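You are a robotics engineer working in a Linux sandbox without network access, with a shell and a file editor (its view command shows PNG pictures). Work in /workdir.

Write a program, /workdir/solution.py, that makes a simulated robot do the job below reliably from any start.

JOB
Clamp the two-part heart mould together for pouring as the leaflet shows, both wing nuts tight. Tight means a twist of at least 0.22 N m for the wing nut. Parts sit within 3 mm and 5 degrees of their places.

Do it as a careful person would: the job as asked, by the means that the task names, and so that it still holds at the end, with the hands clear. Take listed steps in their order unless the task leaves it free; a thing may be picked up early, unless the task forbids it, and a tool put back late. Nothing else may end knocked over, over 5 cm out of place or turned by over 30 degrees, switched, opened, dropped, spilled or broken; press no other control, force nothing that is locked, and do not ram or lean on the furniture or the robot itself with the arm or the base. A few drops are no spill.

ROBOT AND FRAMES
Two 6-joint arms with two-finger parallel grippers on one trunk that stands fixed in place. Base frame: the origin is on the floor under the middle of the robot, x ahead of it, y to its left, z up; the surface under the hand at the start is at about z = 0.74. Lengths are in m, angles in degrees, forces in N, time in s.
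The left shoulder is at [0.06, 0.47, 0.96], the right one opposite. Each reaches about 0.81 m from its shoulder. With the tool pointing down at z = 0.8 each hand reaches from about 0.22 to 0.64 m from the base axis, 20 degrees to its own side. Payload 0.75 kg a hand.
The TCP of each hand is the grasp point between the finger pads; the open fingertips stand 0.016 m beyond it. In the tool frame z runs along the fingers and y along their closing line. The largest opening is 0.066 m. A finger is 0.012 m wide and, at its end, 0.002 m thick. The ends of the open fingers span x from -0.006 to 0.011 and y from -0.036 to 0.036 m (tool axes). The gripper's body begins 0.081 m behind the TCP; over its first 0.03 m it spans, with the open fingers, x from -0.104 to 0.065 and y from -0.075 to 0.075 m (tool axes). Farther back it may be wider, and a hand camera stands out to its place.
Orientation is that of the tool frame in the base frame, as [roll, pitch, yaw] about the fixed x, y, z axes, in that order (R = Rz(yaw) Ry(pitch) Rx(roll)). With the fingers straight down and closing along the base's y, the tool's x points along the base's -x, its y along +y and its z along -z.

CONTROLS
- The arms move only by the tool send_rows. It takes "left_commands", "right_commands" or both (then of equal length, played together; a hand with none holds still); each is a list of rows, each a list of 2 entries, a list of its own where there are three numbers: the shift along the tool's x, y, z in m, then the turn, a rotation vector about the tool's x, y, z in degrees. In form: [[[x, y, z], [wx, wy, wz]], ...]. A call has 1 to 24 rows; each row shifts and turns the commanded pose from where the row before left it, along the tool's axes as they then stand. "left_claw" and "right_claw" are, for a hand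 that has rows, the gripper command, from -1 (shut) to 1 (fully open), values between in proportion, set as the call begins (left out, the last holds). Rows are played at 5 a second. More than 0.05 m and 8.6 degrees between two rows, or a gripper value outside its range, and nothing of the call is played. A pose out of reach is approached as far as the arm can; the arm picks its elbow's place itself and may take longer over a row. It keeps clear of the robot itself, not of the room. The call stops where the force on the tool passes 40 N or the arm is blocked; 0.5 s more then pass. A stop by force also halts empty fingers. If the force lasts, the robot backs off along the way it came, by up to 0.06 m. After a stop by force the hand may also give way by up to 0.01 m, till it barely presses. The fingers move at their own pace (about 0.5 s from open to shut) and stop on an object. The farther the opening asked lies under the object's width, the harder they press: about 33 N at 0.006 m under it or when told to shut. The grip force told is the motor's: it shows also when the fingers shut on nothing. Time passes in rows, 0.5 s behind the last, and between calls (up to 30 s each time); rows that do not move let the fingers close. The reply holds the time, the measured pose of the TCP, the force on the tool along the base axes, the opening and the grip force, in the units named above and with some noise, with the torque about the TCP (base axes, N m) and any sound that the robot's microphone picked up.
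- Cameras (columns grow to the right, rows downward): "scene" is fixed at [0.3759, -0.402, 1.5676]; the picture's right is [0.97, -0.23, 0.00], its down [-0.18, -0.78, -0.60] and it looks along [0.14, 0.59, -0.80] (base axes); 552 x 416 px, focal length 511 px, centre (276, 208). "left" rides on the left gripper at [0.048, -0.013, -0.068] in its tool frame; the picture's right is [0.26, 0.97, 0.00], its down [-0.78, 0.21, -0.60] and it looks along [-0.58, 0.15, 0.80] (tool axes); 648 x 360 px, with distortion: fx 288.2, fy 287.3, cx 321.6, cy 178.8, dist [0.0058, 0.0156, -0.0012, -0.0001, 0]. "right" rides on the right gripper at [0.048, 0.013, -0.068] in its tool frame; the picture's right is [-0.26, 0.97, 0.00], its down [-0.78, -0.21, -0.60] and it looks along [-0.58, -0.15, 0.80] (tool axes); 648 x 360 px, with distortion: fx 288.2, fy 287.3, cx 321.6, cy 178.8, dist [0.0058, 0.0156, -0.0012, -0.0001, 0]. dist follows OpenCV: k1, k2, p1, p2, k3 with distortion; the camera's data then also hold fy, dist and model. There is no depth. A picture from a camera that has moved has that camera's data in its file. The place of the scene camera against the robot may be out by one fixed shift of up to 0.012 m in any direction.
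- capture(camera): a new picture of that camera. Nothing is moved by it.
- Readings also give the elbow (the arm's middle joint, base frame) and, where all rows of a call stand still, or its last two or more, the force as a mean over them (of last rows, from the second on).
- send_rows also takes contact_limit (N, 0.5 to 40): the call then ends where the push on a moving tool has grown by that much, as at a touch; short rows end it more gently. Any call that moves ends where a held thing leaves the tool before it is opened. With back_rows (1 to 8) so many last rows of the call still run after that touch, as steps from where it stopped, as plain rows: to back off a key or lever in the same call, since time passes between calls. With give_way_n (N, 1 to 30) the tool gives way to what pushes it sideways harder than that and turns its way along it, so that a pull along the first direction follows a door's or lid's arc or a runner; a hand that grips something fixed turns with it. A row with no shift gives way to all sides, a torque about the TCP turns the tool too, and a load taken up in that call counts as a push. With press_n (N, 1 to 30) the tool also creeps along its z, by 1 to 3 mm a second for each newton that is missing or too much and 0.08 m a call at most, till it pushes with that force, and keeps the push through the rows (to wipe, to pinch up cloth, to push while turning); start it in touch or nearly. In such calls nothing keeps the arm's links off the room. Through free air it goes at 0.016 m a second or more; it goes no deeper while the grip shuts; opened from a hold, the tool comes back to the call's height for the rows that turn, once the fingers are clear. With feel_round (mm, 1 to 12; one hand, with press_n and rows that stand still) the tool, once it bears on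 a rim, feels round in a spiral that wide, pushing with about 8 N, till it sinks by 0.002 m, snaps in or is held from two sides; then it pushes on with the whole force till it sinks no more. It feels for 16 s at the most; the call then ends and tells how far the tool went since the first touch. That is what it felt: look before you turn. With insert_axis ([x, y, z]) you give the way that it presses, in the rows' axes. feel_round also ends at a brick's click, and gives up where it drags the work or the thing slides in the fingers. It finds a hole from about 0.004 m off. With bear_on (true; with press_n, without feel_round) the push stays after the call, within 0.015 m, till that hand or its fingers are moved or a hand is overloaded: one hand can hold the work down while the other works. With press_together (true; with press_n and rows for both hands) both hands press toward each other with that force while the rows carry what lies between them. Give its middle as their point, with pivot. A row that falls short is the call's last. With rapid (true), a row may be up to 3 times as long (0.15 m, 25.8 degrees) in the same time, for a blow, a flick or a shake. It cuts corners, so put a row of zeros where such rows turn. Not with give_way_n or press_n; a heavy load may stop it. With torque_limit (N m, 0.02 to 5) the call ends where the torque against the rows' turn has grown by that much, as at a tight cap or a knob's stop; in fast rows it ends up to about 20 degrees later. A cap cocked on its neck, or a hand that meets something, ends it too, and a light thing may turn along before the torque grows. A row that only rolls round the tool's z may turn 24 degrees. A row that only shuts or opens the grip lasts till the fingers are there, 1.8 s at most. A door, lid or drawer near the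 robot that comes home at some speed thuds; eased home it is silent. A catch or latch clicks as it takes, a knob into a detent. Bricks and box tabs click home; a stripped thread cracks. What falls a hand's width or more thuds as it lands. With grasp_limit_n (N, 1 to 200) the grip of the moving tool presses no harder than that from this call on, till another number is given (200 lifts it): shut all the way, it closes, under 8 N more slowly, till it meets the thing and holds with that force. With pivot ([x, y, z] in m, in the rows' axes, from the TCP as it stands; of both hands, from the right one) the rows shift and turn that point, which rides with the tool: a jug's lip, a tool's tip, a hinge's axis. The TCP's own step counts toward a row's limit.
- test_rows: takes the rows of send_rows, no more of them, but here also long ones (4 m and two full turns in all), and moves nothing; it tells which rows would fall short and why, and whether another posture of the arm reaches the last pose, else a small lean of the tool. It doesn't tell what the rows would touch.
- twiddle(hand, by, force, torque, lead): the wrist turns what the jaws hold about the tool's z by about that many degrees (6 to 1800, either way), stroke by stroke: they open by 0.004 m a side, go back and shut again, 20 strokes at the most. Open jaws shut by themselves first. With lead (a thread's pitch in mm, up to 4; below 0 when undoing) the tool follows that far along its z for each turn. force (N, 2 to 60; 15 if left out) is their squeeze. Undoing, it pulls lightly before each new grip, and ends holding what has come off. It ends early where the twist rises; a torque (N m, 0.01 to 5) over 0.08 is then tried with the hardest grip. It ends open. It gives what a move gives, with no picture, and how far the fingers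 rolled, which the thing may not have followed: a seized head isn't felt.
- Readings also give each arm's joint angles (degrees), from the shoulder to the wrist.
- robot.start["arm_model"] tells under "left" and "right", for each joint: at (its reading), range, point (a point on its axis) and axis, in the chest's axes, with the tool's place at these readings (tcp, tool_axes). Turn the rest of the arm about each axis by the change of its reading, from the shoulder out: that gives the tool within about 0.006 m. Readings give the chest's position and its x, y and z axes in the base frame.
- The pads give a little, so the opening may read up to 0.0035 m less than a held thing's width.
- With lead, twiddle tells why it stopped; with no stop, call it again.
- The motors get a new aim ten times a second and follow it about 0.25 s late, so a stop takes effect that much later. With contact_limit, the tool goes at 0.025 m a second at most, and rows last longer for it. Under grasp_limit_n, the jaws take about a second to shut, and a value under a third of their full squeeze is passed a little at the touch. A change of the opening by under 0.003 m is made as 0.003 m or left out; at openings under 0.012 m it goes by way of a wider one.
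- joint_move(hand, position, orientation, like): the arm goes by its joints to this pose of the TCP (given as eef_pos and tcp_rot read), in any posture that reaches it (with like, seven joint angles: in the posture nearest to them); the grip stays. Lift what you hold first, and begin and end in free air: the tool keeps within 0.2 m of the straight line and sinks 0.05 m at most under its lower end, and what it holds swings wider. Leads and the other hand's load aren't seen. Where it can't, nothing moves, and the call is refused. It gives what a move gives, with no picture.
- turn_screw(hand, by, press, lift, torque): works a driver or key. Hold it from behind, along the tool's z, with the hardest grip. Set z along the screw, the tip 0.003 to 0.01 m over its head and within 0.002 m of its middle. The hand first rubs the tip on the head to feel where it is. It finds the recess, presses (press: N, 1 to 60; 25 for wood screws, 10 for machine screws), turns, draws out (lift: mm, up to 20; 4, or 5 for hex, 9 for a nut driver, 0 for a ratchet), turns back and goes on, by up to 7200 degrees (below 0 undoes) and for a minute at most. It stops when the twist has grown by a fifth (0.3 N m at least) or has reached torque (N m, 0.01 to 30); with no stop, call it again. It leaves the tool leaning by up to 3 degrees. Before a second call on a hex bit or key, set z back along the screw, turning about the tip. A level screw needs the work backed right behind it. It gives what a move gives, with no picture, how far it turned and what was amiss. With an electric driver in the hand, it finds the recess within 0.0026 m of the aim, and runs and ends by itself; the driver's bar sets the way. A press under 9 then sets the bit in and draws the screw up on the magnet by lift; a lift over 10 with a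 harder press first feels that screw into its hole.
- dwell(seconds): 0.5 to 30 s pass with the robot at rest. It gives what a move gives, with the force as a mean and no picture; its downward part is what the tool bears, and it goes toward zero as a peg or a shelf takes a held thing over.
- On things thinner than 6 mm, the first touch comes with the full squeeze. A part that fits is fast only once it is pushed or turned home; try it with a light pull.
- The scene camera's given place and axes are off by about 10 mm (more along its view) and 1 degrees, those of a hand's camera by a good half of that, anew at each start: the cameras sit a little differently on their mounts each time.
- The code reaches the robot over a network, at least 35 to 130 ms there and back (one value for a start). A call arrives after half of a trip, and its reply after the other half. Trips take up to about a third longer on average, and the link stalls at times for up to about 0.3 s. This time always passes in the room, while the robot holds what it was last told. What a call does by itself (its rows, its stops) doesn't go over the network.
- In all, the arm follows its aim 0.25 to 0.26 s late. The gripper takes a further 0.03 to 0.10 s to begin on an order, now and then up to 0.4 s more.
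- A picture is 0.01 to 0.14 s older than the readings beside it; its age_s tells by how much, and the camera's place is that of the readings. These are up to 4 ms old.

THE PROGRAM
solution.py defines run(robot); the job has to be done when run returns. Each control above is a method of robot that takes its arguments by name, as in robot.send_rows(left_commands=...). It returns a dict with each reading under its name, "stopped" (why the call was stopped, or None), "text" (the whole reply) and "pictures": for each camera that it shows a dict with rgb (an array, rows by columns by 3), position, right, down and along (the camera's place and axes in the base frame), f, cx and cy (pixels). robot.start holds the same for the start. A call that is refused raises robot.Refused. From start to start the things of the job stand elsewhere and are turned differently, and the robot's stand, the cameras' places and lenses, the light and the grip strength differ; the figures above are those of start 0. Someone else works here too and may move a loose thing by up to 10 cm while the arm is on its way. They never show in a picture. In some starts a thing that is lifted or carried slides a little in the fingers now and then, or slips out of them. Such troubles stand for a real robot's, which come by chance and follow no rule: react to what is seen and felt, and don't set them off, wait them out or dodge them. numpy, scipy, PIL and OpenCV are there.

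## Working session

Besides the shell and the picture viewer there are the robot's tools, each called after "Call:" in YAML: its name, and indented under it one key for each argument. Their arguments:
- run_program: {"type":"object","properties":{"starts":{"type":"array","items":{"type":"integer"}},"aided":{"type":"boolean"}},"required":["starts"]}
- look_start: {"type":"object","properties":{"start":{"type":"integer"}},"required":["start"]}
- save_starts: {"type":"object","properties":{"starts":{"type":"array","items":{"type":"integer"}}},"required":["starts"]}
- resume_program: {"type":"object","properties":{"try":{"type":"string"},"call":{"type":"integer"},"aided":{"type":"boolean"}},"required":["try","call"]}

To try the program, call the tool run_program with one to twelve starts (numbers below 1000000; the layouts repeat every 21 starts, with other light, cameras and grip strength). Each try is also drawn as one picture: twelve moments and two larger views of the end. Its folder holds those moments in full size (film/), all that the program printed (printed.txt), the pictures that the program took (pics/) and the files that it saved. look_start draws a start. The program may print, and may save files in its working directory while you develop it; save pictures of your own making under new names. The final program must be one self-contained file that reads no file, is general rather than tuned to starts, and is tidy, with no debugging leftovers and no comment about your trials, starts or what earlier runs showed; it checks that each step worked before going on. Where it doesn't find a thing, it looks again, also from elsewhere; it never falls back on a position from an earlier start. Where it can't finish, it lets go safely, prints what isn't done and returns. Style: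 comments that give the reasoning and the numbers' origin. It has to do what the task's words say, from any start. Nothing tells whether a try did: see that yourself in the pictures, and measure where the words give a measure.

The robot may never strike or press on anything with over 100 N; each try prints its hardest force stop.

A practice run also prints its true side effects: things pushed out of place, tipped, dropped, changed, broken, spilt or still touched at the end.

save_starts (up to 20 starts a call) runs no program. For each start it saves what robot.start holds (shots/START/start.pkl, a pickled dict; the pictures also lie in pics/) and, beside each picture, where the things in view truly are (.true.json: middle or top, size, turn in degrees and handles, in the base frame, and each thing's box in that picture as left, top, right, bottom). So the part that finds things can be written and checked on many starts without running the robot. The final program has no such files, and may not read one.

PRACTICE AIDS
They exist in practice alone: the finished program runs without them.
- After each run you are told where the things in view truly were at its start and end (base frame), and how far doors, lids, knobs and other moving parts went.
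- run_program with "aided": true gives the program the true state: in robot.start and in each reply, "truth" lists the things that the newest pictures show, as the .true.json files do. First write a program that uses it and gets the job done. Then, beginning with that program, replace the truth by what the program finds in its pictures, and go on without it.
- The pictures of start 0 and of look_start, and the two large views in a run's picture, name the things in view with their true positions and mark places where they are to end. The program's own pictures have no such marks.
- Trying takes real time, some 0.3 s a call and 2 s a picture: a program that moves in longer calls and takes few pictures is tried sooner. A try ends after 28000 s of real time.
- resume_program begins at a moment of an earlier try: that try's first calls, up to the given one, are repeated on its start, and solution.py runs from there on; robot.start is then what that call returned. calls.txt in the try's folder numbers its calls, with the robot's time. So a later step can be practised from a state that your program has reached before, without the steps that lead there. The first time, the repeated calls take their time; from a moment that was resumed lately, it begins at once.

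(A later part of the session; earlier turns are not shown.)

Call:
run_program:
  starts: [230,231,232,233,234,235,236,237,238,239,240,241]
  aided: true

```text
start 230: the program ran to its end; ended at 533 s after 451 calls; force stops 0; side effects: none; picture: runs/048_start230/film.png
truly, at the start (base frame, m): clamp base middle [0.418, 0.067, 0.774], turned 60.0 degrees; pink mould half middle [0.418, 0.302, 0.75], turned -68.0 degrees; core pin middle [0.551, -0.105, 0.765], turned -97.0 degrees; core pin middle [0.547, -0.145, 0.765], turned -97.0 degrees; blue mould half middle [0.579, 0.308, 0.749], turned 138.0 degrees; clamp bar middle [0.595, 0.101, 0.756], turned -108.0 degrees; pouring funnel middle [0.744, -0.299, 0.765], turned -36.0 degrees; wing nut middle [0.547, -0.263, 0.748], turned -151.0 degrees; wing nut middle [0.41, -0.088, 0.748], turned -124.0 degrees; parts block middle [0.546, -0.15, 0.75], turned -97.0 degrees; clamp bar rest middle [0.595, 0.101, 0.746], turned -108.0 degrees; cottage ridge beam middle [0.514, 0.41, 0.746], turned -90.0 degrees
truly, at the end (base frame, m): clamp base middle [0.418, 0.067, 0.774], turned 60.0 degrees; pink mould half middle [0.418, 0.302, 0.75], turned -68.0 degrees; core pin middle [0.551, -0.105, 0.765], turned -97.0 degrees; core pin middle [0.547, -0.145, 0.765], turned -97.0 degrees; blue mould half middle [0.579, 0.308, 0.749], turned 138.0 degrees; clamp bar middle [0.595, 0.101, 0.756], turned -108.0 degrees; pouring funnel middle [0.744, -0.299, 0.765], turned -36.0 degrees; wing nut middle [0.547, -0.263, 0.748], turned -151.0 degrees; wing nut middle [0.404, -0.167, 0.75], turned 133.0 degrees; parts block middle [0.546, -0.15, 0.75], turned -97.0 degrees; clamp bar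 rest middle [0.595, 0.101, 0.746], turned -108.0 degrees; cottage ridge beam middle [0.514, 0.41, 0.746], turned -90.0 degrees; cottage roof slab middle [0.514, 0.483, 0.754], turned 90.0 degrees; heart mould leaflet middle [0.806, 0.035, 0.873], turned -90.0 degrees

start 231: the program ran to its end; ended at 530 s after 447 calls; force stops 1, the hardest at 40 N; side effects: none; picture: runs/048_start231/film.png
truly, at the start (base frame, m): clamp base middle [0.487, 0.135, 0.774], turned -87.0 degrees; pink mould half middle [0.378, 0.087, 0.75], turned 82.0 degrees; core pin middle [0.553, -0.101, 0.765], turned -107.0 degrees; core pin middle [0.541, -0.139, 0.765], turned -107.0 degrees; blue mould half middle [0.559, 0.323, 0.749], turned 8.0 degrees; clamp bar middle [0.589, 0.068, 0.756], turned -93.0 degrees; pouring funnel middle [0.425, -0.075, 0.765], turned 125.0 degrees; wing nut middle [0.352, -0.028, 0.748], turned -154.0 degrees; wing nut middle [0.645, -0.176, 0.748], turned 172.0 degrees; parts block middle [0.54, -0.144, 0.75], turned -107.0 degrees; clamp bar rest middle [0.589, 0.068, 0.746], turned -93.0 degrees
truly, at the end (base frame, m): clamp base middle [0.487, 0.135, 0.774], turned -87.0 degrees; pink mould half middle [0.378, 0.087, 0.75], turned 82.0 degrees; blue mould half middle [0.559, 0.323, 0.749], turned 8.0 degrees; clamp bar middle [0.589, 0.068, 0.756], turned -93.0 degrees; pouring funnel middle [0.425, -0.075, 0.765], turned 125.0 degrees; wing nut middle [0.412, 0.244, 0.75], turned 19.0 degrees; wing nut middle [0.645, -0.176, 0.748], turned 172.0 degrees; clamp bar rest middle [0.589, 0.068, 0.746], turned -93.0 degrees; cottage ridge beam middle [0.514, 0.51, 0.746], turned -90.0 degrees; cottage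 roof slab middle [0.514, 0.583, 0.754], turned 90.0 degrees; heart mould leaflet middle [0.817, 0.107, 0.873], turned -85.0 degrees; cottage roof slab middle [0.514, 0.662, 0.754], turned -90.0 degrees; parts block middle [0.54, -0.144, 0.75], turned -107.0 degrees

start 232: the program ran to its end; ended at 584 s after 481 calls; force stops 1, the hardest at 40 N; side effects: none; picture: runs/048_start232/film.png
truly, at the start (base frame, m): clamp base middle [0.341, 0.02, 0.774], turned 141.0 degrees; pink mould half middle [0.339, 0.224, 0.75], turned 92.0 degrees; core pin middle [0.559, -0.171, 0.765], turned -126.0 degrees; core pin middle [0.536, -0.204, 0.765], turned -126.0 degrees; blue mould half middle [0.567, 0.227, 0.749], turned -99.0 degrees; clamp bar middle [0.617, -0.018, 0.756], turned -66.0 degrees; pouring funnel middle [0.512, -0.371, 0.765], turned 27.0 degrees; wing nut middle [0.522, 0.123, 0.748], turned 12.0 degrees; wing nut middle [0.298, -0.332, 0.748], turned 161.0 degrees; parts block middle [0.533, -0.208, 0.75], turned -126.0 degrees; clamp bar rest middle [0.617, -0.018, 0.746], turned -66.0 degrees; cottage ridge beam middle [0.514, 0.36, 0.746], turned -90.0 degrees
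truly, at the end (base frame, m): clamp base middle [0.341, 0.02, 0.774], turned 141.0 degrees; pink mould half middle [0.339, 0.224, 0.75], turned 92.0 degrees; core pin middle [0.559, -0.171, 0.765], turned -126.0 degrees; core pin middle [0.536, -0.204, 0.765], turned -126.0 degrees; blue mould half middle [0.567, 0.227, 0.749], turned -99.0 degrees; clamp bar middle [0.617, -0.018, 0.756], turned -66.0 degrees; pouring funnel middle [0.512, -0.371, 0.765], turned 27.0 degrees; wing nut middle [0.375, -0.177, 0.748], turned -98.0 degrees; parts block middle [0.533, -0.208, 0.75], turned -126.0 degrees; clamp bar rest middle [0.617, -0.018, 0.746], turned -66.0 degrees; cottage roof slab middle [0.514, 0.433, 0.754], turned 90.0 degrees; cottage ridge beam middle [0.514, 0.36, 0.746], turned -90.0 degrees; cottage roof slab middle [0.514, 0.512, 0.754], turned -90.0 degrees; cottage base middle [0.519, 0.647, 0.752], turned -90.0 degrees

start 233: the program ran to its end; ended at 559 s after 456 calls; force stops 0; side effects: none; picture: runs/048_start233/film.png
truly, at the start (base frame, m): clamp base middle [0.436, -0.011, 0.774], turned 83.0 degrees; pink mould half middle [0.456, 0.248, 0.75], turned 79.0 degrees; core pin middle [0.579, -0.12, 0.765], turned -91.0 degrees; core pin middle [0.578, -0.16, 0.765], turned -91.0 degrees; blue mould half middle [0.608, 0.273, 0.749], turned 77.0 degrees; clamp bar middle [0.577, 0.028, 0.756], turned -116.0 degrees; pouring funnel middle [0.441, -0.223, 0.765], turned 131.0 degrees; wing nut middle [0.503, -0.336, 0.748], turned 156.0 degrees; wing nut middle [0.284, -0.036, 0.748], turned -170.0 degrees; clamp bar rest middle [0.577, 0.028, 0.746], turned -116.0 degrees; parts block middle [0.578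, -0.165, 0.75], turned -91.0 degrees; cottage ridge beam middle [0.514, 0.411, 0.746], turned -90.0 degrees
truly, at the end (base frame, m): clamp base middle [0.436, -0.011, 0.774], turned 83.0 degrees; pink mould half middle [0.456, 0.248, 0.75], turned 79.0 degrees; core pin middle [0.579, -0.12, 0.765], turned -91.0 degrees; blue mould half middle [0.608, 0.273, 0.749], turned 77.0 degrees; clamp bar middle [0.577, 0.028, 0.756], turned -116.0 degrees; wing nut middle [0.46, -0.359, 0.75], turned 150.0 degrees; parts block middle [0.578, -0.165, 0.75], turned -91.0 degrees; cottage ridge beam middle [0.514, 0.411, 0.746], turned -90.0 degrees; cottage roof slab middle [0.514, 0.483, 0.754], turned 90.0 degrees; cottage roof slab middle [0.514, 0.563, 0.754], turned -90.0 degrees; clamp bar rest middle [0.577, 0.028, 0.746], turned -116.0 degrees

start 234: the program ran to its end; ended at 520 s after 443 calls; force stops 0; side effects: none; picture: runs/048_start234/film.png
truly, at the start (base frame, m): clamp base middle [0.517, -0.01, 0.774], turned -98.0 degrees; pink mould half middle [0.462, 0.203, 0.75], turned -45.0 degrees; core pin middle [0.527, -0.202, 0.765], turned -100.0 degrees; core pin middle [0.521, -0.242, 0.765], turned -100.0 degrees; blue mould half middle [0.631, 0.205, 0.749], turned -57.0 degrees; clamp bar middle [0.639, -0.15, 0.756], turned -100.0 degrees; pouring funnel middle [0.409, -0.296, 0.765], turned -106.0 degrees; wing nut middle [0.347, -0.038, 0.748], turned -55.0 degrees; wing nut middle [0.349, -0.163, 0.748], turned 63.0 degrees; cottage ridge beam middle [0.514, 0.31, 0.746], turned -90.0 degrees; cottage roof slab middle [0.514, 0.383, 0.754], turned 90.0 degrees; cottage roof heart middle [0.649, 0.322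, 0.764], turned -90.0 degrees; parts block middle [0.52, -0.247, 0.75], turned -100.0 degrees; cottage roof slab middle [0.514, 0.462, 0.754], turned -90.0 degrees; cottage chimney middle [0.649, 0.397, 0.756], turned -90.0 degrees; clamp bar rest middle [0.639, -0.15, 0.746], turned -100.0 degrees
truly, at the end (base frame, m): clamp base middle [0.517, -0.01, 0.774], turned -98.0 degrees; pink mould half middle [0.462, 0.203, 0.75], turned -45.0 degrees; core pin middle [0.527, -0.202, 0.765], turned -100.0 degrees; core pin middle [0.521, -0.242, 0.765], turned -100.0 degrees; blue mould half middle [0.631, 0.205, 0.749], turned -57.0 degrees; clamp bar middle [0.639, -0.15, 0.756], turned -100.0 degrees; pouring funnel middle [0.409, -0.296, 0.765], turned -106.0 degrees; wing nut middle [0.347, -0.038, 0.748], turned -55.0 degrees; wing nut middle [0.386, 0.071, 0.75], turned 150.0 degrees; parts block middle [0.52, -0.247, 0.75], turned -100.0 degrees; clamp bar rest middle [0.639, -0.15, 0.746], turned -100.0 degrees; cottage roof heart middle [0.649, 0.322, 0.764], turned -90.0 degrees

start 235: the program ran to its end; ended at 513 s after 459 calls; force stops 0; side effects: none; picture: runs/048_start235/film.png
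truly, at the start (base frame, m): clamp base middle [0.362, -0.111, 0.774], turned 174.0 degrees; pink mould half middle [0.449, 0.196, 0.75], turned -87.0 degrees; core pin middle [0.508, -0.221, 0.765], turned -77.0 degrees; core pin middle [0.517, -0.26, 0.765], turned -77.0 degrees; blue mould half middle [0.576, 0.112, 0.749], turned 131.0 degrees; clamp bar middle [0.622, -0.165, 0.756], turned -81.0 degrees; pouring funnel middle [0.389, -0.241, 0.765], turned -139.0 degrees; wing nut middle [0.43, 0.02, 0.748], turned 6.0 degrees; wing nut middle [0.513, -0.383, 0.748], turned -99.0 degrees; parts block middle [0.518, -0.265, 0.75], turned -77.0 degrees; clamp bar rest middle [0.622, -0.165, 0.746], turned -81.0 degrees
truly, at the end (base frame, m): clamp base middle [0.362, -0.111, 0.774], turned 174.0 degrees; pink mould half middle [0.449, 0.196, 0.75], turned -87.0 degrees; blue mould half middle [0.576, 0.112, 0.749], turned 131.0 degrees; clamp bar middle [0.622, -0.165, 0.756], turned -81.0 degrees; pouring funnel middle [0.389, -0.241, 0.765], turned -139.0 degrees; wing nut middle [0.43, 0.02, 0.748], turned 6.0 degrees; wing nut middle [0.32, -0.335, 0.75], turned -38.0 degrees; parts block middle [0.518, -0.265, 0.75], turned -77.0 degrees; clamp bar rest middle [0.622, -0.165, 0.746], turned -81.0 degrees; cottage roof slab middle [0.514, 0.462, 0.754], turned -90.0 degrees; cottage roof slab middle [0.514, 0.383, 0.754], turned 90.0 degrees; cottage ridge beam middle [0.514, 0.31, 0.746], turned -90.0 degrees; cottage base middle [0.519, 0.597, 0.752], turned -90.0 degrees

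start 236: the program ran to its end; ended at 568 s after 453 calls; force stops 0; side effects: none; picture: runs/048_start236/film.png
truly, at the start (base frame, m): clamp base middle [0.404, 0.005, 0.774], turned 32.0 degrees; pink mould half middle [0.317, 0.217, 0.75], turned 80.0 degrees; core pin middle [0.562, -0.143, 0.765], turned -102.0 degrees; core pin middle [0.554, -0.183, 0.765], turned -102.0 degrees; blue mould half middle [0.446, 0.295, 0.749], turned 67.0 degrees; clamp bar middle [0.594, 0.045, 0.756], turned -93.0 degrees; pouring funnel middle [0.289, -0.246, 0.765], turned 37.0 degrees; wing nut middle [0.635, -0.105, 0.748], turned 95.0 degrees; wing nut middle [0.57, -0.324, 0.748], turned 21.0 degrees; clamp bar rest middle [0.594, 0.045, 0.746], turned -93.0 degrees; parts block middle [0.553, -0.188, 0.75], turned -102.0 degrees
truly, at the end (base frame, m): clamp base middle [0.404, 0.005, 0.774], turned 32.0 degrees; pink mould half middle [0.317, 0.217, 0.75], turned 80.0 degrees; core pin middle [0.554, -0.183, 0.765], turned -102.0 degrees; blue mould half middle [0.446, 0.295, 0.749], turned 67.0 degrees; clamp bar middle [0.594, 0.045, 0.756], turned -93.0 degrees; pouring funnel middle [0.289, -0.246, 0.765], turned 37.0 degrees; wing nut middle [0.635, -0.105, 0.748], turned 95.0 degrees; wing nut middle [0.425, -0.265, 0.747], turned -78.0 degrees; parts block middle [0.553, -0.188, 0.75], turned -102.0 degrees; clamp bar rest middle [0.594, 0.045, 0.746], turned -93.0 degrees; cottage ridge beam middle [0.514, 0.41, 0.746], turned -90.0 degrees; cottage roof slab middle [0.514, 0.483, 0.754], turned 90.0 degrees; cottage roof slab middle [0.514, 0.562, 0.754], turned -90.0 degrees; heart mould leaflet middle [0.784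, -0.025, 0.873], turned -94.0 degrees

start 237: the program ran to its end; ended at 534 s after 437 calls; force stops 0; side effects: none; picture: runs/048_start237/film.png
truly, at the start (base frame, m): clamp base middle [0.408, -0.009, 0.774], turned -117.0 degrees; pink mould half middle [0.388, 0.301, 0.75], turned 177.0 degrees; core pin middle [0.572, -0.135, 0.765], turned -91.0 degrees; core pin middle [0.572, -0.175, 0.765], turned -91.0 degrees; blue mould half middle [0.528, 0.208, 0.749], turned 13.0 degrees; clamp bar middle [0.585, 0.039, 0.756], turned -60.0 degrees; pouring funnel middle [0.651, -0.238, 0.765], turned -10.0 degrees; wing nut middle [0.466, -0.212, 0.748], turned 143.0 degrees; wing nut middle [0.441, -0.268, 0.748], turned 30.0 degrees; clamp bar rest middle [0.585, 0.039, 0.746], turned -60.0 degrees; parts block middle [0.572, -0.18, 0.75], turned -91.0 degrees; cottage ridge beam middle [0.514, 0.41, 0.746], turned -90.0 degrees
truly, at the end (base frame, m): clamp base middle [0.408, -0.009, 0.774], turned -117.0 degrees; pink mould half middle [0.388, 0.301, 0.75], turned 177.0 degrees; core pin middle [0.572, -0.135, 0.765], turned -91.0 degrees; core pin middle [0.572, -0.175, 0.765], turned -91.0 degrees; blue mould half middle [0.528, 0.208, 0.749], turned 13.0 degrees; clamp bar middle [0.585, 0.039, 0.756], turned -60.0 degrees; pouring funnel middle [0.651, -0.238, 0.765], turned -10.0 degrees; wing nut middle [0.466, -0.212, 0.748], turned 143.0 degrees; wing nut middle [0.519, -0.352, 0.747], turned -179.0 degrees; parts block middle [0.572, -0.18, 0.75], turned -91.0 degrees; cottage ridge beam middle [0.514, 0.41, 0.746], turned -90.0 degrees; cottage roof slab middle [0.514, 0.483, 0.754], turned 90.0 degrees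; cottage roof slab middle [0.514, 0.562, 0.754], turned -90.0 degrees; clamp bar rest middle [0.585, 0.039, 0.746], turned -60.0 degrees; cottage base middle [0.519, 0.697, 0.752], turned -90.0 degrees

start 238: the program ran to its end; ended at 551 s after 472 calls; force stops 0; side effects: none; picture: runs/048_start238/film.png
truly, at the start (base frame, m): clamp base middle [0.418, -0.045, 0.774], turned -172.0 degrees; pink mould half middle [0.37, 0.135, 0.75], turned -149.0 degrees; core pin middle [0.579, -0.237, 0.765], turned -90.0 degrees; core pin middle [0.579, -0.277, 0.765], turned -90.0 degrees; blue mould half middle [0.595, 0.164, 0.749], turned 116.0 degrees; clamp bar middle [0.623, -0.094, 0.756], turned -124.0 degrees; pouring funnel middle [0.43, -0.352, 0.765], turned 59.0 degrees; wing nut middle [0.657, -0.341, 0.748], turned 27.0 degrees; wing nut middle [0.443, -0.162, 0.748], turned -89.0 degrees; clamp bar rest middle [0.623, -0.094, 0.746], turned -124.0 degrees; cottage ridge beam middle [0.514, 0.311, 0.746], turned -90.0 degrees; parts block middle [0.579, -0.282, 0.75], turned -90.0 degrees; cottage roof slab middle [0.514, 0.383, 0.754], turned 90.0 degrees
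truly, at the end (base frame, m): clamp base middle [0.418, -0.045, 0.774], turned -172.0 degrees; pink mould half middle [0.37, 0.135, 0.75], turned -149.0 degrees; core pin middle [0.579, -0.237, 0.765], turned -90.0 degrees; blue mould half middle [0.595, 0.164, 0.749], turned 116.0 degrees; clamp bar middle [0.623, -0.094, 0.756], turned -124.0 degrees; pouring funnel middle [0.423, -0.368, 0.756], turned 41.0 degrees; wing nut middle [0.657, -0.341, 0.748], turned 27.0 degrees; wing nut middle [0.472, -0.194, 0.75], turned 110.0 degrees; parts block middle [0.579, -0.282, 0.75], turned -90.0 degrees; clamp bar rest middle [0.623, -0.094, 0.746], turned -124.0 degrees; heart mould leaflet middle [0.831, -0.08, 0.873], turned -89.0 degrees; cottage roof slab middle [0.514, 0.463, 0.754], turned -90.0 degrees; cottage roof slab middle [0.514, 0.383, 0.754], turned 90.0 degrees; cottage ridge beam middle [0.514, 0.311, 0.746], turned -90.0 degrees; cottage base middle [0.519, 0.598, 0.752], turned -90.0 degrees

start 239: the program ran to its end; ended at 510 s after 442 calls; force stops 0; side effects: none; picture: runs/048_start239/film.png
truly, at the start (base frame, m): clamp base middle [0.426, -0.04, 0.774], turned 153.0 degrees; pink mould half middle [0.415, 0.114, 0.75], turned 166.0 degrees; core pin middle [0.579, -0.137, 0.765], turned -90.0 degrees; core pin middle [0.579, -0.177, 0.765], turned -90.0 degrees; blue mould half middle [0.578, 0.226, 0.749], turned 20.0 degrees; clamp bar middle [0.601, 0.068, 0.756], turned -94.0 degrees; pouring funnel middle [0.329, -0.248, 0.765], turned 82.0 degrees; wing nut middle [0.507, -0.243, 0.748], turned 73.0 degrees; wing nut middle [0.656, -0.195, 0.748], turned -44.0 degrees; parts block middle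 [0.579, -0.182, 0.75], turned -90.0 degrees; clamp bar rest middle [0.601, 0.068, 0.746], turned -94.0 degrees
truly, at the end (base frame, m): clamp base middle [0.426, -0.04, 0.774], turned 153.0 degrees; pink mould half middle [0.415, 0.114, 0.75], turned 166.0 degrees; core pin middle [0.579, -0.137, 0.765], turned -90.0 degrees; core pin middle [0.579, -0.177, 0.765], turned -90.0 degrees; blue mould half middle [0.578, 0.226, 0.749], turned 20.0 degrees; clamp bar middle [0.601, 0.068, 0.756], turned -94.0 degrees; pouring funnel middle [0.329, -0.248, 0.765], turned 82.0 degrees; wing nut middle [0.471, -0.306, 0.75], turned -87.0 degrees; wing nut middle [0.656, -0.195, 0.748], turned -44.0 degrees; parts block middle [0.579, -0.182, 0.75], turned -90.0 degrees; cottage ridge beam middle [0.514, 0.41, 0.746], turned -90.0 degrees; cottage roof slab middle [0.514, 0.483, 0.754], turned 90.0 degrees; cottage roof slab middle [0.514, 0.562, 0.754], turned -90.0 degrees; clamp bar rest middle [0.601, 0.068, 0.746], turned -94.0 degrees

start 240: the program ran to its end; ended at 575 s after 473 calls; force stops 0; side effects: none; picture: runs/048_start240/film.png
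truly, at the start (base frame, m): clamp base middle [0.366, -0.091, 0.774], turned 55.0 degrees; pink mould half middle [0.451, 0.281, 0.75], turned 9.0 degrees; core pin middle [0.584, -0.073, 0.765], turned -93.0 degrees; core pin middle [0.582, -0.113, 0.765], turned -93.0 degrees; blue mould half middle [0.622, 0.274, 0.749], turned -175.0 degrees; clamp bar middle [0.533, 0.12, 0.756], turned -88.0 degrees; pouring funnel middle [0.511, -0.255, 0.765], turned 106.0 degrees; wing nut middle [0.369, 0.172, 0.748], turned 20.0 degrees; wing nut middle [0.506, -0.022, 0.748], turned -4.0 degrees; clamp bar rest middle [0.533, 0.12, 0.746], turned -88.0 degrees; parts block middle [0.582, -0.118, 0.75], turned -93.0 degrees
truly, at the end (base frame, m): clamp base middle [0.366, -0.091, 0.774], turned 55.0 degrees; pink mould half middle [0.451, 0.281, 0.75], turned 9.0 degrees; core pin middle [0.584, -0.073, 0.765], turned -93.0 degrees; core pin middle [0.582, -0.113, 0.765], turned -93.0 degrees; blue mould half middle [0.622, 0.274, 0.749], turned -175.0 degrees; clamp bar middle [0.533, 0.12, 0.756], turned -88.0 degrees; pouring funnel middle [0.511, -0.255, 0.765], turned 106.0 degrees; wing nut middle [0.369, 0.172, 0.748], turned 20.0 degrees; wing nut middle [0.382, -0.321, 0.747], turned -137.0 degrees; parts block middle [0.582, -0.118, 0.75], turned -93.0 degrees; cottage ridge beam middle [0.514, 0.46, 0.746], turned -90.0 degrees; cottage roof slab middle [0.514, 0.533, 0.754], turned 90.0 degrees; cottage roof slab middle [0.514, 0.612, 0.754], turned -90.0 degrees; clamp bar rest middle [0.533, 0.12, 0.746], turned -88.0 degrees

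start 241: the program ran to its end; ended at 515 s after 445 calls; force stops 0; side effects: none; picture: runs/048_start241/film.png
truly, at the start (base frame, m): clamp base middle [0.335, 0.021, 0.774], turned 94.0 degrees; pink mould half middle [0.392, 0.24, 0.75], turned 77.0 degrees; core pin middle [0.563, -0.147, 0.765], turned -86.0 degrees; core pin middle [0.566, -0.187, 0.765], turned -86.0 degrees; blue mould half middle [0.561, 0.214, 0.749], turned -141.0 degrees; clamp bar middle [0.541, 0.026, 0.756], turned -116.0 degrees; pouring funnel middle [0.665, -0.174, 0.765], turned -120.0 degrees; wing nut middle [0.464, -0.232, 0.748], turned 49.0 degrees; wing nut middle [0.376, -0.15, 0.748], turned 73.0 degrees; clamp bar rest middle [0.541, 0.026, 0.746], turned -116.0 degrees; cottage ridge beam middle [0.514, 0.411, 0.746], turned -90.0 degrees; parts block middle [0.566, -0.192, 0.75], turned -86.0 degrees; cottage roof slab middle [0.514, 0.483, 0.754], turned 90.0 degrees; cottage roof heart middle [0.649, 0.423, 0.764], turned -90.0 degrees
truly, at the end (base frame, m): clamp base middle [0.335, 0.021, 0.774], turned 94.0 degrees; pink mould half middle [0.392, 0.24, 0.75], turned 77.0 degrees; core pin middle [0.563, -0.147, 0.765], turned -86.0 degrees; core pin middle [0.566, -0.187, 0.765], turned -86.0 degrees; blue mould half middle [0.561, 0.214, 0.749], turned -141.0 degrees; clamp bar middle [0.541, 0.026, 0.756], turned -116.0 degrees; pouring funnel middle [0.665, -0.174, 0.765], turned -120.0 degrees; wing nut middle [0.429, 0.004, 0.748], turned 180.0 degrees; wing nut middle [0.376, -0.15, 0.748], turned 73.0 degrees; clamp bar rest middle [0.541, 0.026, 0.746], turned -116.0 degrees; parts block middle [0.566, -0.192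, 0.75], turned -86.0 degrees; cottage ridge beam middle [0.514, 0.411, 0.746], turned -90.0 degrees; cottage roof slab middle [0.514, 0.483, 0.754], turned 90.0 degrees; cottage roof slab middle [0.514, 0.563, 0.754], turned -90.0 degrees; heart mould leaflet middle [0.834, 0.114, 0.873], turned -90.0 degrees
```

```bash
cd /workdir/dev; grep -h -E "TRIAL|RESULT" ../runs/048_start*/out.txt | cut -c1-200; grep -h -E "TROUBLE|UNFIN" ../runs/048_start*/out.txt | sed 's/^[^T]*TROUBLE/TROUBLE/' | sort | uniq -c
```

```text
  99 TRIAL 2 65.0 19 0.0027 corner 0.9 [ 6.23 18.84 16.07] [  0.77 -17.94   4.99]
 103 RESULT 2 missed
 139 TRIAL 3 65.0 -19 0.0374 corner 1.2 [  5.55 -19.83  17.05] [ 2.9  18.46 11.35]
 143 RESULT 3 ok 0.0374
 171 TRIAL 4 60.0 18 0.0029 corner 0.7 [ 5.95 18.5  16.05] [  0.11 -18.43   5.68]
 175 RESULT 4 missed
  81 TRIAL 2 65.0 18 0.0135 corner 0.8 [ 6.14 19.01 15.96] [  0.97 -17.83   4.92]
 113 TRIAL 3 65.0 -18 0.0376 corner 1.7 [  5.34 -19.76  17.54] [ 2.74 18.63 12.54]
 117 RESULT 3 ok 0.0376
 144 TRIAL 4 60.0 -18 0.037 corner 1.0 [  6.48 -19.12  16.05] [ 0.4  17.86  5.99]
 148 RESULT 4 ok 0.037
 174 TRIAL 1 60.0 -19 0.0373 corner 0.7 [ 0.79 18.52 16.33] [  7.21 -18.27   5.81]
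 178 RESULT 1 ok 0.0373
 237 TRIAL 2 65.0 18 0.0129 corner 0.9 [ 6.11 17.59 16.06] [  0.95 -19.21   4.92]
 241 RESULT 2 missed
 331 TRIAL 3 65.0 -18 0.0376 corner 0.9 [  5.2  -19.83  16.58] [ 2.67 18.48 10.98]
 335 RESULT 3 ok 0.0376
 429 TRIAL 4 65.0 -18 0.0129 corner 0.3 [  5.56 -17.81  15.82] [ 0.3  18.97  4.63]
 433 RESULT 4 missed
 138 TRIAL 3 65.0 19 0.0372 corner 0.9 [ 6.07 19.47 16.58] [  3.63 -18.8   10.69]
 142 RESULT 3 ok 0.0372
 167 TRIAL 4 65.0 19 0.0129 corner 0.3 [ 5.69 18.29 15.67] [  0.39 -18.53   4.63]
 171 RESULT 4 missed
 103 TRIAL 4 65.0 -19 0.0355 corner 0.5 [ 0.25 18.85 15.63] [  5.52 -17.95   4.52]
 104 RESULT 4 slipped
  64 TRIAL 4 65.0 -18 0.0027 corner 0.4 [  5.71 -18.04  15.94] [ 0.35 18.73  4.75]
  68 RESULT 4 missed
  99 TRIAL 2 65.0 18 0.0128 corner 0.3 [ -0.53 -18.12  15.13] [ 4.56 18.7   4.  ]
 103 RESULT 2 missed
 230 TRIAL 3 65.0 -19 0.0372 corner 0.7 [ 0.48 19.71 16.34] [  3.61 -18.51  10.43]
 234 RESULT 3 ok 0.0372
 294 TRIAL 4 65.0 18 0.0104 corner 0.4 [  0.83 -17.78  15.68] [ 5.71 19.11  4.67]
 298 RESULT 4 missed
 430 TRIAL 1 65.0 18 0.0372 corner 0.3 [  1.37 -18.13  15.89] [ 6.36 18.85  5.28]
 434 RESULT 1 ok 0.0372
 163 TRIAL 4 60.0 18 0.0367 corner 0.6 [ -0.24 -18.1   15.78] [ 5.87 18.65  4.94]
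 167 RESULT 4 ok 0.0367
 229 TRIAL 1 60.0 -19 0.0369 corner 0.3 [ 0.33 19.11 15.67] [  7.02 -17.65   5.21]
 233 RESULT 1 ok 0.0369
 257 TRIAL 2 60.0 19 0.0 corner 0.2 [ -0.19 -17.86  15.18] [ 6.01 18.83  4.18]
 261 RESULT 2 missed
 385 TRIAL 3 60.0 18 0.0375 corner 0.7 [  0.74 -19.75  16.3 ] [ 3.87 18.54 10.87]
 389 RESULT 3 ok 0.0375
  97 TRIAL 3 65.0 -18 0.0376 corner 1.5 [  6.24 -19.73  16.67] [ 3.12 18.6  11.48]
 101 RESULT 3 ok 0.0376
 126 TRIAL 4 60.0 -19 0.0369 corner 0.5 [ 0.08 18.29 15.82] [  6.46 -18.48   5.2 ]
 130 RESULT 4 ok 0.0369
 191 TRIAL 1 65.0 -18 0.0103 corner 0.5 [  6.   -19.15  15.71] [ 0.29 17.71  5.  ]
 195 RESULT 1 missed
 250 TRIAL 2 65.0 -18 0.003 corner 0.5 [  6.19 -18.2   15.52] [ 0.93 18.66  4.59]
 254 RESULT 2 missed
 260 TRIAL 2 65.0 18 0.0028 corner 0.2 [ 6.5  18.77 15.02] [  1.4  -18.15   4.24]
 264 RESULT 2 missed
  68 TRIAL 2 70.0 19 0.0 corner 0.6 [  0.19 -17.83  15.72] [ 4.38 18.94  4.05]
  72 RESULT 2 missed
 305 TRIAL 3 65.0 -18 0.0374 corner 1.0 [  5.83 -20.23  16.35] [ 2.88 18.1  11.07]
 309 RESULT 3 ok 0.0374
 337 TRIAL 4 65.0 18 0.0 corner 0.5 [ 5.7  18.71 15.7 ] [  0.57 -18.19   4.85]
 341 RESULT 4 missed
 396 TRIAL 1 65.0 -18 0.0092 corner 0.2 [  5.82 -18.51  15.47] [ 0.13 18.31  4.64]
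 400 RESULT 1 missed
 422 TRIAL 2 65.0 -18 0.0022 corner 0.5 [  5.73 -18.46  15.92] [ 0.43 18.31  4.71]
 426 RESULT 2 missed
 102 TRIAL 3 60.0 -19 0.0375 corner 1.1 [-0.32 19.35 16.45] [  2.73 -18.92  10.8 ]
 106 RESULT 3 ok 0.0375
 166 TRIAL 4 60.0 -18 0.0129 corner 0.9 [-0.4  17.71 15.99] [  5.77 -19.06   5.25]
 170 RESULT 4 missed
 229 TRIAL 1 60.0 18 0.0364 corner 0.1 [  0.83 -17.78  15.65] [ 6.65 19.05  4.9 ]
 233 RESULT 1 ok 0.0364
 258 TRIAL 2 60.0 -19 0.0028 corner 0.2 [ 0.25 18.24 15.75] [  6.66 -18.33   4.49]
 262 RESULT 2 missed
 324 TRIAL 3 60.0 19 0.0375 corner 0.8 [  0.01 -19.5   16.31] [ 3.25 18.82 11.12]
 328 RESULT 3 ok 0.0375
 390 TRIAL 4 60.0 -18 0.0367 corner 0.6 [  6.21 -17.61  16.01] [ 0.12 19.18  5.29]
 394 RESULT 4 ok 0.0367
     13 TROUBLE missed nut 1
      7 TROUBLE missed nut 2
      3 TROUBLE nut 1 does not show
      1 TROUBLE nut 1 has moved
      2 TROUBLE nut 1 is not where it was
      1 TROUBLE nut 2 does not show
      2 TROUBLE nut 2 has moved
      1 TROUBLE nut 2 has shifted in the fingers
      1 TROUBLE stopped (right hand): the held thing left the tool; the commanded pose is now the measured one
      1 TROUBLE stopped in row 1 (left hand): the force on the tool passed its limit at 40 N (the readings are from after the stop); the commanded pose is now the measured one
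      1 TROUBLE stopped in row 1 (right hand): the force on the tool passed its limit at 40 N (the readings are from after the stop); the commanded pose is now the measured one
```

```bash
cd /workdir/dev; cat src/e_plan.py
```

```text
# ---------------------------------------------------------------- room for the hand

WIDEST = 0.066


def finger_points(opening):
    """Points all over both fingers, in the tool's frame."""
    points = []
    for z in (16.5, 11, 5, -2, -10, -19, -29, -40, -52, -65):
        back, front = np.interp(z, [-60, -39.5, 16.5], [-28, -22, -1.8]), np.interp(z, [-50, -24.5, 16.5], [22, 16.3, 8.2])
        outer = np.interp(z, [-70, -24.5, 16.5], [42, 19.7, 2])
        points.append(grid(np.linspace(back, front, 3), np.linspace(0, outer, 2 if z > -15 else 3), [z]))
    return np.vstack([finger(np.vstack(points), side, opening) for side in (-1, 1)]) * MM


# The gripper's rail, the box on one side of it, the camera on the other, and the wrist.
BODY = np.vstack([grid([-28, 0, 28], np.linspace(-75, 75, 8), [-78]),
                  grid([-104, -84, -64, -44], [-24, 0, 24], [-81]), grid([-104], [-24, 0, 24], [-105, -130]),
                  grid([40, 64], [-28, -10, 10, 28], [-56]), grid([66], [-28, 0, 28], [-80, -105]),
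                  grid([-45, 0, 45], [-45, 0, 45], [-140, -200])]) * MM


class Relief:
    """Height map of all that stands on the table, but for one thing and what the hands hold."""

    def __init__(self, world, without=None):
        heights = world.clutter.copy()
        for name in world.things():
            if name != without and world.parent[name] not in HANDS:
                for V, _ in shape_of(name).pieces:
                    points, mask = apply(world.where(name), V), np.zeros(MAP_SIZE, np.float32)
                    cells = np.round((points[:, :2] - MAP_CORNER) / CELL).astype(np.int32)[:, ::-1]
                    cv2.fillConvexPoly(mask, cv2.convexHull(cells), points[:, 2].max() - TABLE)
                    heights = np.maximum(heights, mask)
        # Widened, so that nothing slips between the points that stand for the hand.
        self.near, self.wide = (TABLE + cv2.dilate(heights, cv2.getStructuringElement(cv2.MORPH_ELLIPSE, (k, k))) for k in (5, 15))

    @staticmethod
    def above(heights, poses, points):
        """How far the lowest of the points stays over the map, for each pose."""
        points = apply(poses, points)
        i, j = (np.clip(((points[..., k] - MAP_CORNER[k]) / CELL + 0.5).astype(int), 0, MAP_SIZE[k] - 1) for k in (0, 1))
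        return (points[..., 2] - heights[i, j]).min(-1)

    def gap(self, tools, opening):
        """Room under a hand at work: the fingers may come close, the body keeps 8 mm more."""
        return np.minimum(self.above(self.near, tools, finger_points(opening)), self.above(self.wide, tools, BODY) - 0.008)

    def gap_in_passing(self, tools, opening, load):
        return self.above(self.wide, tools, np.vstack([finger_points(opening), BODY, load]))


def bulk(kind):
    """Points on the box round a part, no more than 15 mm apart."""
    low, high = SHAPES[kind].corners.min(0), SHAPES[kind].corners.max(0)
    return grid(*[np.linspace(a, b, int((b - a) / 0.015) + 2) for a, b in zip(low, high)])


def strain(world, hand, tools):
    """Cost of the arm's posture; infinite where it is out of reach or near a joint's end.

    Close to full stretch the tool's height wanders by millimetres, and with the wrist nearly
    straight its first and last joints swing wildly.
    """
    q, reach = world.joints_for(hand, tools)
    _, shoulder, elbow, roll, bend, spin = np.moveaxis(deg(q), -1, 0)
    possible = ((reach < 0.597) & (shoulder < 66) & (elbow < 155) & (np.abs(roll) < 105)
                & (bend > 14) & (bend < 121) & (np.abs(spin) < 167))
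    excess = [(reach - 0.54) / 0.025, np.abs(roll) / 70, (35 - bend) / 15, (bend - 105) / 15, (np.abs(spin) - 150) / 15]
    shunned = sum(8 * np.exp(-(np.abs(q - other).max(-1) / rad(15)) ** 2) for h, other in world.shunned if h == hand)
    return np.where(possible, sum(np.maximum(x, 0) ** 2 for x in excess) + shunned, np.inf)


def lean(tools):
    return deg(np.arccos(np.clip(-tools[..., 2, 2], -1, 1)))


def effort(world, relief, hand, tools, opening):
    """Cost of working at these tool poses, with the ways in and out: straight up, and back along the fingers."""
    cost = strain(world, hand, tools) + (lean(tools) / 28) ** 2
    for away in (lambda T: raised(T, 0.04), lambda T: T @ shift(z=-0.05)):
        ok = np.isfinite(cost)
        cost[ok] += 0.2 * strain(world, hand, away(tools[ok]))
    for back in (0, 0.015, 0.03):
        for part in np.array_split(np.flatnonzero(np.isfinite(cost)), len(cost) // 5000 + 1):
            cost[part] += np.where(relief.gap(tools[part] @ shift(z=-back), opening) < -0.2 * MM, np.inf, 0)
    return cost


# ---------------------------------------------------------------- grasps

def grasp(point, angle, depth, flip):
    """Tool pose in a part's frame, closing along its y, with `point` `depth` mm behind the fingertips.

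    The tool leans `angle` degrees from the part's z, and `flip` chooses the camera's side.
    """
    return shift(*np.array(point) * MM) @ turn(1, np.pi + rad(angle)) @ turn(2, np.pi * flip) @ shift(-PADS[0], 0, (depth - 16.5) * MM)


def flat_grasps(lowest, offsets=(0,)):
    """Across a slab's width, the lower corner of the fingertips `lowest` mm over its underside."""
    return [(grasp((x, 0, lowest + 5 * abs(np.sin(rad(a)))), a, 0, 0), abs(x) / 25)
            for x in offsets for a in range(-50, 51, 5)]


def askew(point, swivel, cant, angle):
    """A grasp that is turned by `swivel` about the vertical and tipped by `cant` toward one finger.

    The lower corner of the higher fingertip is level with `point`.
    """
    drop = 5 * abs(np.sin(rad(angle))) - 30 * abs(np.sin(rad(cant)))
    return shift(*np.array(point) * MM) @ shift(z=drop * MM) @ turn(2, rad(swivel)) @ turn(0, rad(cant)) @ grasp((0, 0, 0), angle, 0, 0)


def rough_flat_grasps(offsets, heights, swivels):
    """A slab turns flush with the pads about the finger that is nearer its end, so a swivel moves the hold outward."""
    return [(askew((x * (1 - abs(swivel) / 280), 0, z), swivel, cant, angle),
             (swivel / 14) ** 2 + (cant / 8) ** 2 + (x / offsets[-1]) ** 2 + (z - heights[0]) / 8)
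            for x, z, swivel, cant, angle in grid(np.r_[offsets, -np.array(offsets[1:])], heights, np.r_[swivels, -np.array(swivels[1:])],
                                                  [0, -6, 6, -12, 12], [0, -15, 15, -30, 30, -36, 36, -40, 40, -44, 44, -48, 48])]


class Grip:
    """How a kind of part is taken: the opening before, the width read when it is held, and the grasps with their costs.

    Rough grasps are off centre or askew. They reach farther, but only serve to fetch a part nearer.
    """

    def __init__(self, opening, width, symmetries, grasps, rough=()):
        self.opening, self.width, self.symmetries = opening, width, np.array(symmetries)
        self.grasps, self.costs = (np.array(column) for column in zip(*grasps))
        self.rough, self.rough_costs = (np.array(column) for column in zip(*(rough or grasps)))


EITHER_WAY, SPINS = [np.eye(4), HALF_TURN], turn(2, rad(np.arange(0, 360, 10)))
GRIPS = {
    # The fingertips stay over the fence, over the pink half and over the blue half, which is wider than the bar.
    "pink": Grip(WIDEST, (0.051, 0.057), EITHER_WAY, flat_grasps(7), rough_flat_grasps([0, 15, 30], [4, 9, 14], [0, 7, 14, 20])),
    "blue": Grip(WIDEST, (0.051, 0.057), EITHER_WAY, flat_grasps(6), rough_flat_grasps([0, 15, 30], [4, 8.5, 13], [0, 7, 14, 20])),
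    "bar": Grip(0.058, (0.040, 0.045), EITHER_WAY, flat_grasps(1.8, (0, -20, 20, -40, 40)),
                rough_flat_grasps([0, 30, 55, 76], [-1, 1.8, 3.5], [0, 10, 20, 28])),
    # A standing pin is taken near its top. A lying one leaves room only for the very tips.
    "pin": Grip(0.024, (0.003, 0.0065), [*SPINS, *(SPINS @ shift(z=34 * MM) @ turn(0, np.pi))],
                [(grasp((0, 0, 28.5), a, 5.5, f), 0) for a in range(0, 56, 5) for f in (0, 1)]
                + [(grasp((-2.4, 0, 25), a, -5 * np.cos(rad(a)) / np.sin(rad(a)), f), 2) for a in (50, 55, 60, 90) for f in (0, 1)]),
    # A nut is taken by its wing tips, from any side: that lets it be stood up. Rough grasps of a lying
    # nut may span from one tip to the hub's foot. End on is the last resort, as a finger can wedge between the wings.
    "nut": Grip(0.054, (0.0345, 0.040), EITHER_WAY,
                [(turn(2, np.pi / 2) @ grasp((0, 0, 15), a, d, f), c) for a in range(0, 181, 5) for f in (0, 1) for d, c in [(5.5, 0), (4, 1)]],
                [(turn(0, -np.pi / 2) @ askew((-side * x, -z, -6.9), 90 + side * swivel, 0, angle), cost)
                 for side in (-1, 1) for angle in range(-45, 46, 5)
                 for swivel, x, z, cost in [(12, 0, 14, 0.5), (24, 0, 13, 2), (43, 4.3, 10.3, 1), (78, 0, 8, 12), (90, 0, 8, 12)]]
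                + [(turn(2, np.pi / 2) @ grasp((0, 0, 13), a, 2.5, f), 1) for a in range(65, 171, 5) for f in (0, 1)]),
    # The funnel is taken across its rim. The very edge gives more reach, and a lying funnel can be taken from the spout's side.
    "funnel": Grip(WIDEST, (0.044, 0.050), SPINS,
                   [(grasp((0, 0, z), a, d, f), c) for a in range(0, 66, 5) for f in (0, 1) for z, d, c in [(45, 8, 0), (47, 4, 5)]],
                   [(grasp((0, 0, z), a, 1, f), 0) for a in range(0, 126, 5) for f in (0, 1) for z in (42, 47)])}

# How a part may be set down on the way: (tilt when let go, tilt it comes to rest in, cost of the detour).
# A nut let go up to some 45 degrees off upright falls onto its foot, which spares the hand that much lean.
DETOURS = dict(pink=[(0, 0, 3)], blue=[(0, 0, 3)], bar=[(0, 0, 4)], pin=[(0, 0, 7), (90, 90, 6)],
               nut=[(0, 0, 3), (18, 0, 3.3), (33, 0, 4.5), (90, 90, 4), (117, 117, 6)], funnel=[(0, 0, 6), (65, 65, 8)])


# Where fingertips can drag a slab (mm from its middle): in a heart, in a hole, or on the bar where its rest bears it.
HOOKS = dict(pink=[-PIN_HOLE, PIN_HOLE], blue=[-PIN_HOLE, 0, PIN_HOLE], bar=[-45, 45])


def dragged(pose, lever, pull, gyration):
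    """Where a sliding slab ends up when a point at `lever` from its middle is pulled along."""
    for _ in range(8):
        aside = np.array([-lever[1], lever[0]])
        step = np.linalg.solve(np.eye(2) + np.outer(aside, aside) / gyration**2, pull / 8)
        spin = aside @ step / gyration**2
        pose, lever = nudged(pose, np.r_[step, 0, 0, 0, spin]), turn(2, spin)[:2, :2] @ lever
    return pose


class Route:
    """The cheapest way to get a thing to a goal pose, with either hand and as many new grips as it takes."""

    def __init__(self, world, name, goal):
        self.world, self.name, self.kind, self.grip = world, name, kind_of(name), GRIPS[kind_of(name)]
        self.lead_to(goal)
        self.tries, self.width, self.taken = 0, None, None  # the last two: opening, and (tool, part) as the fingers shut
        self.rough, self.opening, self.pull, grasps = False, self.grip.opening, None, self.grip.grasps
        taking = self.costs(self.pose())[0] + np.tile(self.grip.costs, 2)
        total = direct = taking + self.at_goal()
        if total.min() > 4.5:  # below that no detour can be cheaper
            total = taking + self.with_detours()
        self.cost, self.hand, self.grasp = total.min(), HANDS[total.argmin() // len(grasps)], grasps[total.argmin() % len(grasps)]
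        if self.cost > 14:
            self.plan_rough()
        self.direct = self.cost >= direct.min()

    def plan_rough(self):
        """Fetch the thing by a rough grasp, if that is cheaper and lets it be set down somewhere better."""
        grasps, least = self.grip.rough, 5 + min([onward.min() for *_, onward in self.stops], default=np.inf)
        fetching = self.costs(self.pose(), grasps=grasps, opening=WIDEST)[0] + np.tile(self.grip.rough_costs, 2)
        for k in np.argsort(fetching)[:8]:
            hand, held = HANDS[k // len(grasps)], grasps[k % len(grasps)]
            if fetching[k] + least < self.cost:
                cost = fetching[k] + max(least, min([costs.min() for costs, *_ in self.set_downs(hand, held, WIDEST)], default=np.inf))
                if cost < self.cost:
                    self.cost, self.hand, self.grasp, self.rough, self.opening = cost, hand, held, True, WIDEST

    def pulls(self, hand):
        """Points to set shut fingertips on, each with the moves from there: (pull, where that leaves the thing)."""
        T, shape = self.pose(), shape_of(self.name)
        homeward = 0 if T[0, 3] < PLATFORM + 0.1 else np.arctan2(*(self.world.pose[hand + " shoulder"] - T)[1::-1, 3])
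        for x in HOOKS.get(self.kind, ()):  # a slab is pressed on, and drawn toward the shoulder or away from the platform
            pulls = [length * turn(2, angle)[:3, 0] for angle, length in grid(homeward + rad([0, -30, 30]), [0.028, 0.04])]
            yield (T @ [x * MM, 0, shape.corners[:, 2].max(), 1])[:3], [
                (pull, dragged(T, T[:2, 0] * x * MM, pull[:2], 0.55 * shape.radius)) for pull in pulls]
        corners, middle = apply(T, shape.corners), apply(T, shape.middle[None])[0]
        for way in turn(2, rad(np.arange(0, 360, 30)))[:, :3, 0] if self.kind not in HOOKS else ():  # a small part is pushed along
            point = middle + way * (((corners - middle) @ way).min() - 0.011)
            yield np.r_[point[:2], corners[:, 2].min()], [((length + 0.018) * way, shift(*length * way) @ T) for length in (0.025, 0.04)]

    def plan_drag(self):
        """Shut fingertips reach farther than a grasp, and into narrower places. They move a thing to where it can be taken."""
        world, whole, drags = self.world, Relief(self.world), []
        T, box, heights = self.pose(), bulk(self.kind), self.relief.wide if self.kind in HOOKS else self.relief.near
        dip = apply(T, box)[:, 2].min() - apply(T, shape_of(self.name).corners)[:, 2].min()  # of a tilted part's box, under the part
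        box = box[apply(T, box)[:, 0] > PLATFORM + 0.02]  # the rest may slide along under the platform
        tips = np.array([turn(2, rad(yaw)) @ grasp((0, 0, 5 * np.sin(rad(a))), a, 0, flip)
                         for yaw, a, flip in grid(np.arange(0, 360, 10), np.arange(0, 51, 5), [0, 1])])
        for hand in HANDS:
            for point, moves in self.pulls(hand):
                tools = shift(*point) @ tips
                pressing = effort(world, whole, hand, raised(tools, MM), 0)
                for pull, end in moves if np.isfinite(pressing.min()) else ():
                    costs = pressing + sum(0.15 * effort(world, self.relief, hand, raised(shift(*pull / k) @ tools, MM), 0) for k in (1, 2))
                    if np.isfinite(costs.min()) and len(box) and self.relief.above(heights, end, box) > dip - 1.5 * MM:
                        taking = self.costs(end, grasps=self.grip.rough, opening=WIDEST)[0] + np.tile(self.grip.rough_costs, 2)
                        # Where one pull doesn't bring it within reach, another will follow.
                        further = 25 + 50 * np.linalg.norm((end - world.pose[hand + " shoulder"])[:2, 3])
                        drags.append((costs.min() + min(taking.min(), further) + 40 * np.linalg.norm(pull),
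                                      hand, inv(T) @ tools[costs.argmin()], pull, end))
        if drags:
            self.cost, self.hand, self.grasp, self.pull, self.end = min(drags, key=lambda drag: drag[0])
            self.direct, self.opening = False, 0

    def pose(self):
        """The pose that grasps refer to. A lying nut that has rolled onto one wing is taken as if it lay level."""
        T = self.world.where(self.name)
        if self.kind == "nut" and abs(T[2, 2]) < 0.8:
            return T @ turn(2, -np.arctan(T[2, 0] / T[2, 1]))
        return T

    def lead_to(self, goal):
        self.goals = goal @ (SPINS[:18] if self.kind == "nut" else np.eye(4)[None])  # a nut fits at any turn
        self.relief, self.stops = Relief(self.world, self.name), []

    def at_goal(self):
        return self.costs(np.eye(4), self.goals).min(0) + np.tile(self.awkward(self.grip.grasps), 2)

    def awkward(self, grasps):
        """Lean counts twice where the part has to fit. And a pin that leans toward the camera hides its own tip."""
        return (lean(grasps) / 25) ** 2 + 14 * (self.kind == "pin") * (grasps[..., 2, 0] > 0.16)

    def costs(self, pose, spots=np.eye(4)[None], grasps=None, hands=HANDS, opening=None):
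        """Cost of each hand and grasp (columns) at the thing in a pose, carried over to each spot (rows)."""
        grasps, opening = self.grip.grasps if grasps is None else grasps, opening or self.grip.opening
        tools = pose @ self.grip.symmetries[:, None] @ grasps
        turns, which = np.nonzero(lean(tools) < 58)
        lowest = apply(spots[0] @ tools[turns, which], np.vstack([finger_points(opening), BODY]))[..., 2].min(-1)
        turns, which = turns[lowest > TABLE - 0.2 * MM], which[lowest > TABLE - 0.2 * MM]
        tools = (spots[:, None] @ tools[turns, which]).reshape(-1, 4, 4)
        out = np.full((len(hands), len(grasps), len(spots)), np.inf)
        for h, hand in enumerate(hands):
            np.minimum.at(out[h], which, effort(self.world, self.relief, hand, tools, opening).reshape(len(spots), -1).T)
        return out.reshape(-1, len(spots)).T

    def with_detours(self):
        """Cost to the goal from each hand and grasp, by value iteration over the free spots of the table."""
        tables = []
        for dropped, rested, cost in DETOURS[self.kind]:
            yaws = [0] if rested == 0 and self.kind in ROUND else np.arange(0, 360 if dropped else 180, 20)
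            step = 0.03 if self.kind == "bar" else 0.045  # there are few places for the long bar
            x, y, yaw = grid(np.arange(0.24, 0.58, step), np.arange(-0.405, 0.41, step), rad(yaws)).T
            spots, put, get = on_table(x, y, yaw), resting(self.kind, dropped), resting(self.kind, rested)
            points = apply(get, bulk(self.kind))
            spots = spots[self.relief.above(self.relief.wide, spots, points * [1.05, 1.15, 0]) > -MM]
            if len(spots):
                taking = self.costs(get, spots)
                # A small part may tumble as it is let go, so it gets more room where there is some.
                around = np.vstack([ring(r, 0) for r in (45, 60, 75)]) * MM
                cost += 1.2 * (self.kind not in HOOKS) * (self.relief.above(self.relief.wide, spots, around) < -MM)
                cost += (np.maximum(PLATFORM + 0.17 - spots[:, 0, 3], 0) / 0.05) ** 2  # a part is hard to get back from under it
                tables.append((spots, put, get, taking if dropped == rested else self.costs(put, spots), taking, cost))
        ahead = direct = self.at_goal()
        for _ in range(4):
            self.stops = [(spots, put, get, cost + (taking + np.tile(self.grip.costs, 2) + ahead).min(1))
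                          for spots, put, get, _, taking, cost in tables]
            ahead = np.min([direct] + [(table[3] + stop[3][:, None]).min(0) for table, stop in zip(tables, self.stops)], 0)
        return ahead

    def best_turn(self, poses, grasp):
        """Of all poses that look like these, the one that suits the hand best with this grasp, and its cost."""
        poses = (poses[..., None, :, :] @ self.grip.symmetries).reshape(-1, 4, 4)
        costs = effort(self.world, self.relief, self.hand, poses @ grasp, self.opening)
        return poses[costs.argmin()], costs.min()

    def set_downs(self, hand, held, opening):
        """Each way to set the thing down from a grasp. For all spots: the cost, its pose when let go, and its pose at rest."""
        for spots, put, get, onward in self.stops:
            # Where the fingertips stand out under the part, it is let go that much over the table.
            over = MM - min(0, apply(put @ self.grip.symmetries @ held, finger_points(opening))[..., 2].min(1).max())
            if over < 0.014:
                costs = self.costs(raised(put, over), spots, held[None], [hand], opening)[:, 0] + onward + (over / 0.004) ** 2
                yield costs, spots @ raised(put, over), spots @ get

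    def destination(self, aside):
        """Where to take the thing as it now sits in the hand: (pose, pose it will come to rest in, or None at the goal)."""
        held, here = inv(self.world.pose[self.name]), self.world.where(self.name)[:2, 3]
        pose, cost = self.best_turn(raised(self.goals, 0.002), held)  # a grip that is this much too deep does no harm
        cost += np.inf if self.rough or aside else self.awkward(held)
        if not self.stops and cost > 12:
            self.with_detours()
        options = [(cost, raised(pose, -0.002), None)]
        for sag in (0, -8, 8, -16, 16) if self.kind in HOOKS else (0,):  # a slab that sags swings back in the fingers as it lands
            swung = held @ shift(*PADS) @ turn(1, rad(sag)) @ shift(*-PADS)
            for costs, puts, rests in self.set_downs(self.hand, swung, self.opening):
                k = (costs + np.linalg.norm(puts[:, :2, 3] - here, axis=1)).argmin()
                pose = self.best_turn(puts[k], swung)[0]
                options.append((costs[k] + abs(sag), raised(pose, -MM) @ swung @ inv(held), rests[k] @ inv(puts[k]) @ pose))
        cost, pose, rest = min(options, key=lambda option: option[0])
        # With no free spot in reach, the hand goes back to where it took the thing.
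        return (pose, rest) if np.isfinite(cost) else (self.taken[0] @ inv(held), self.taken[1])
```

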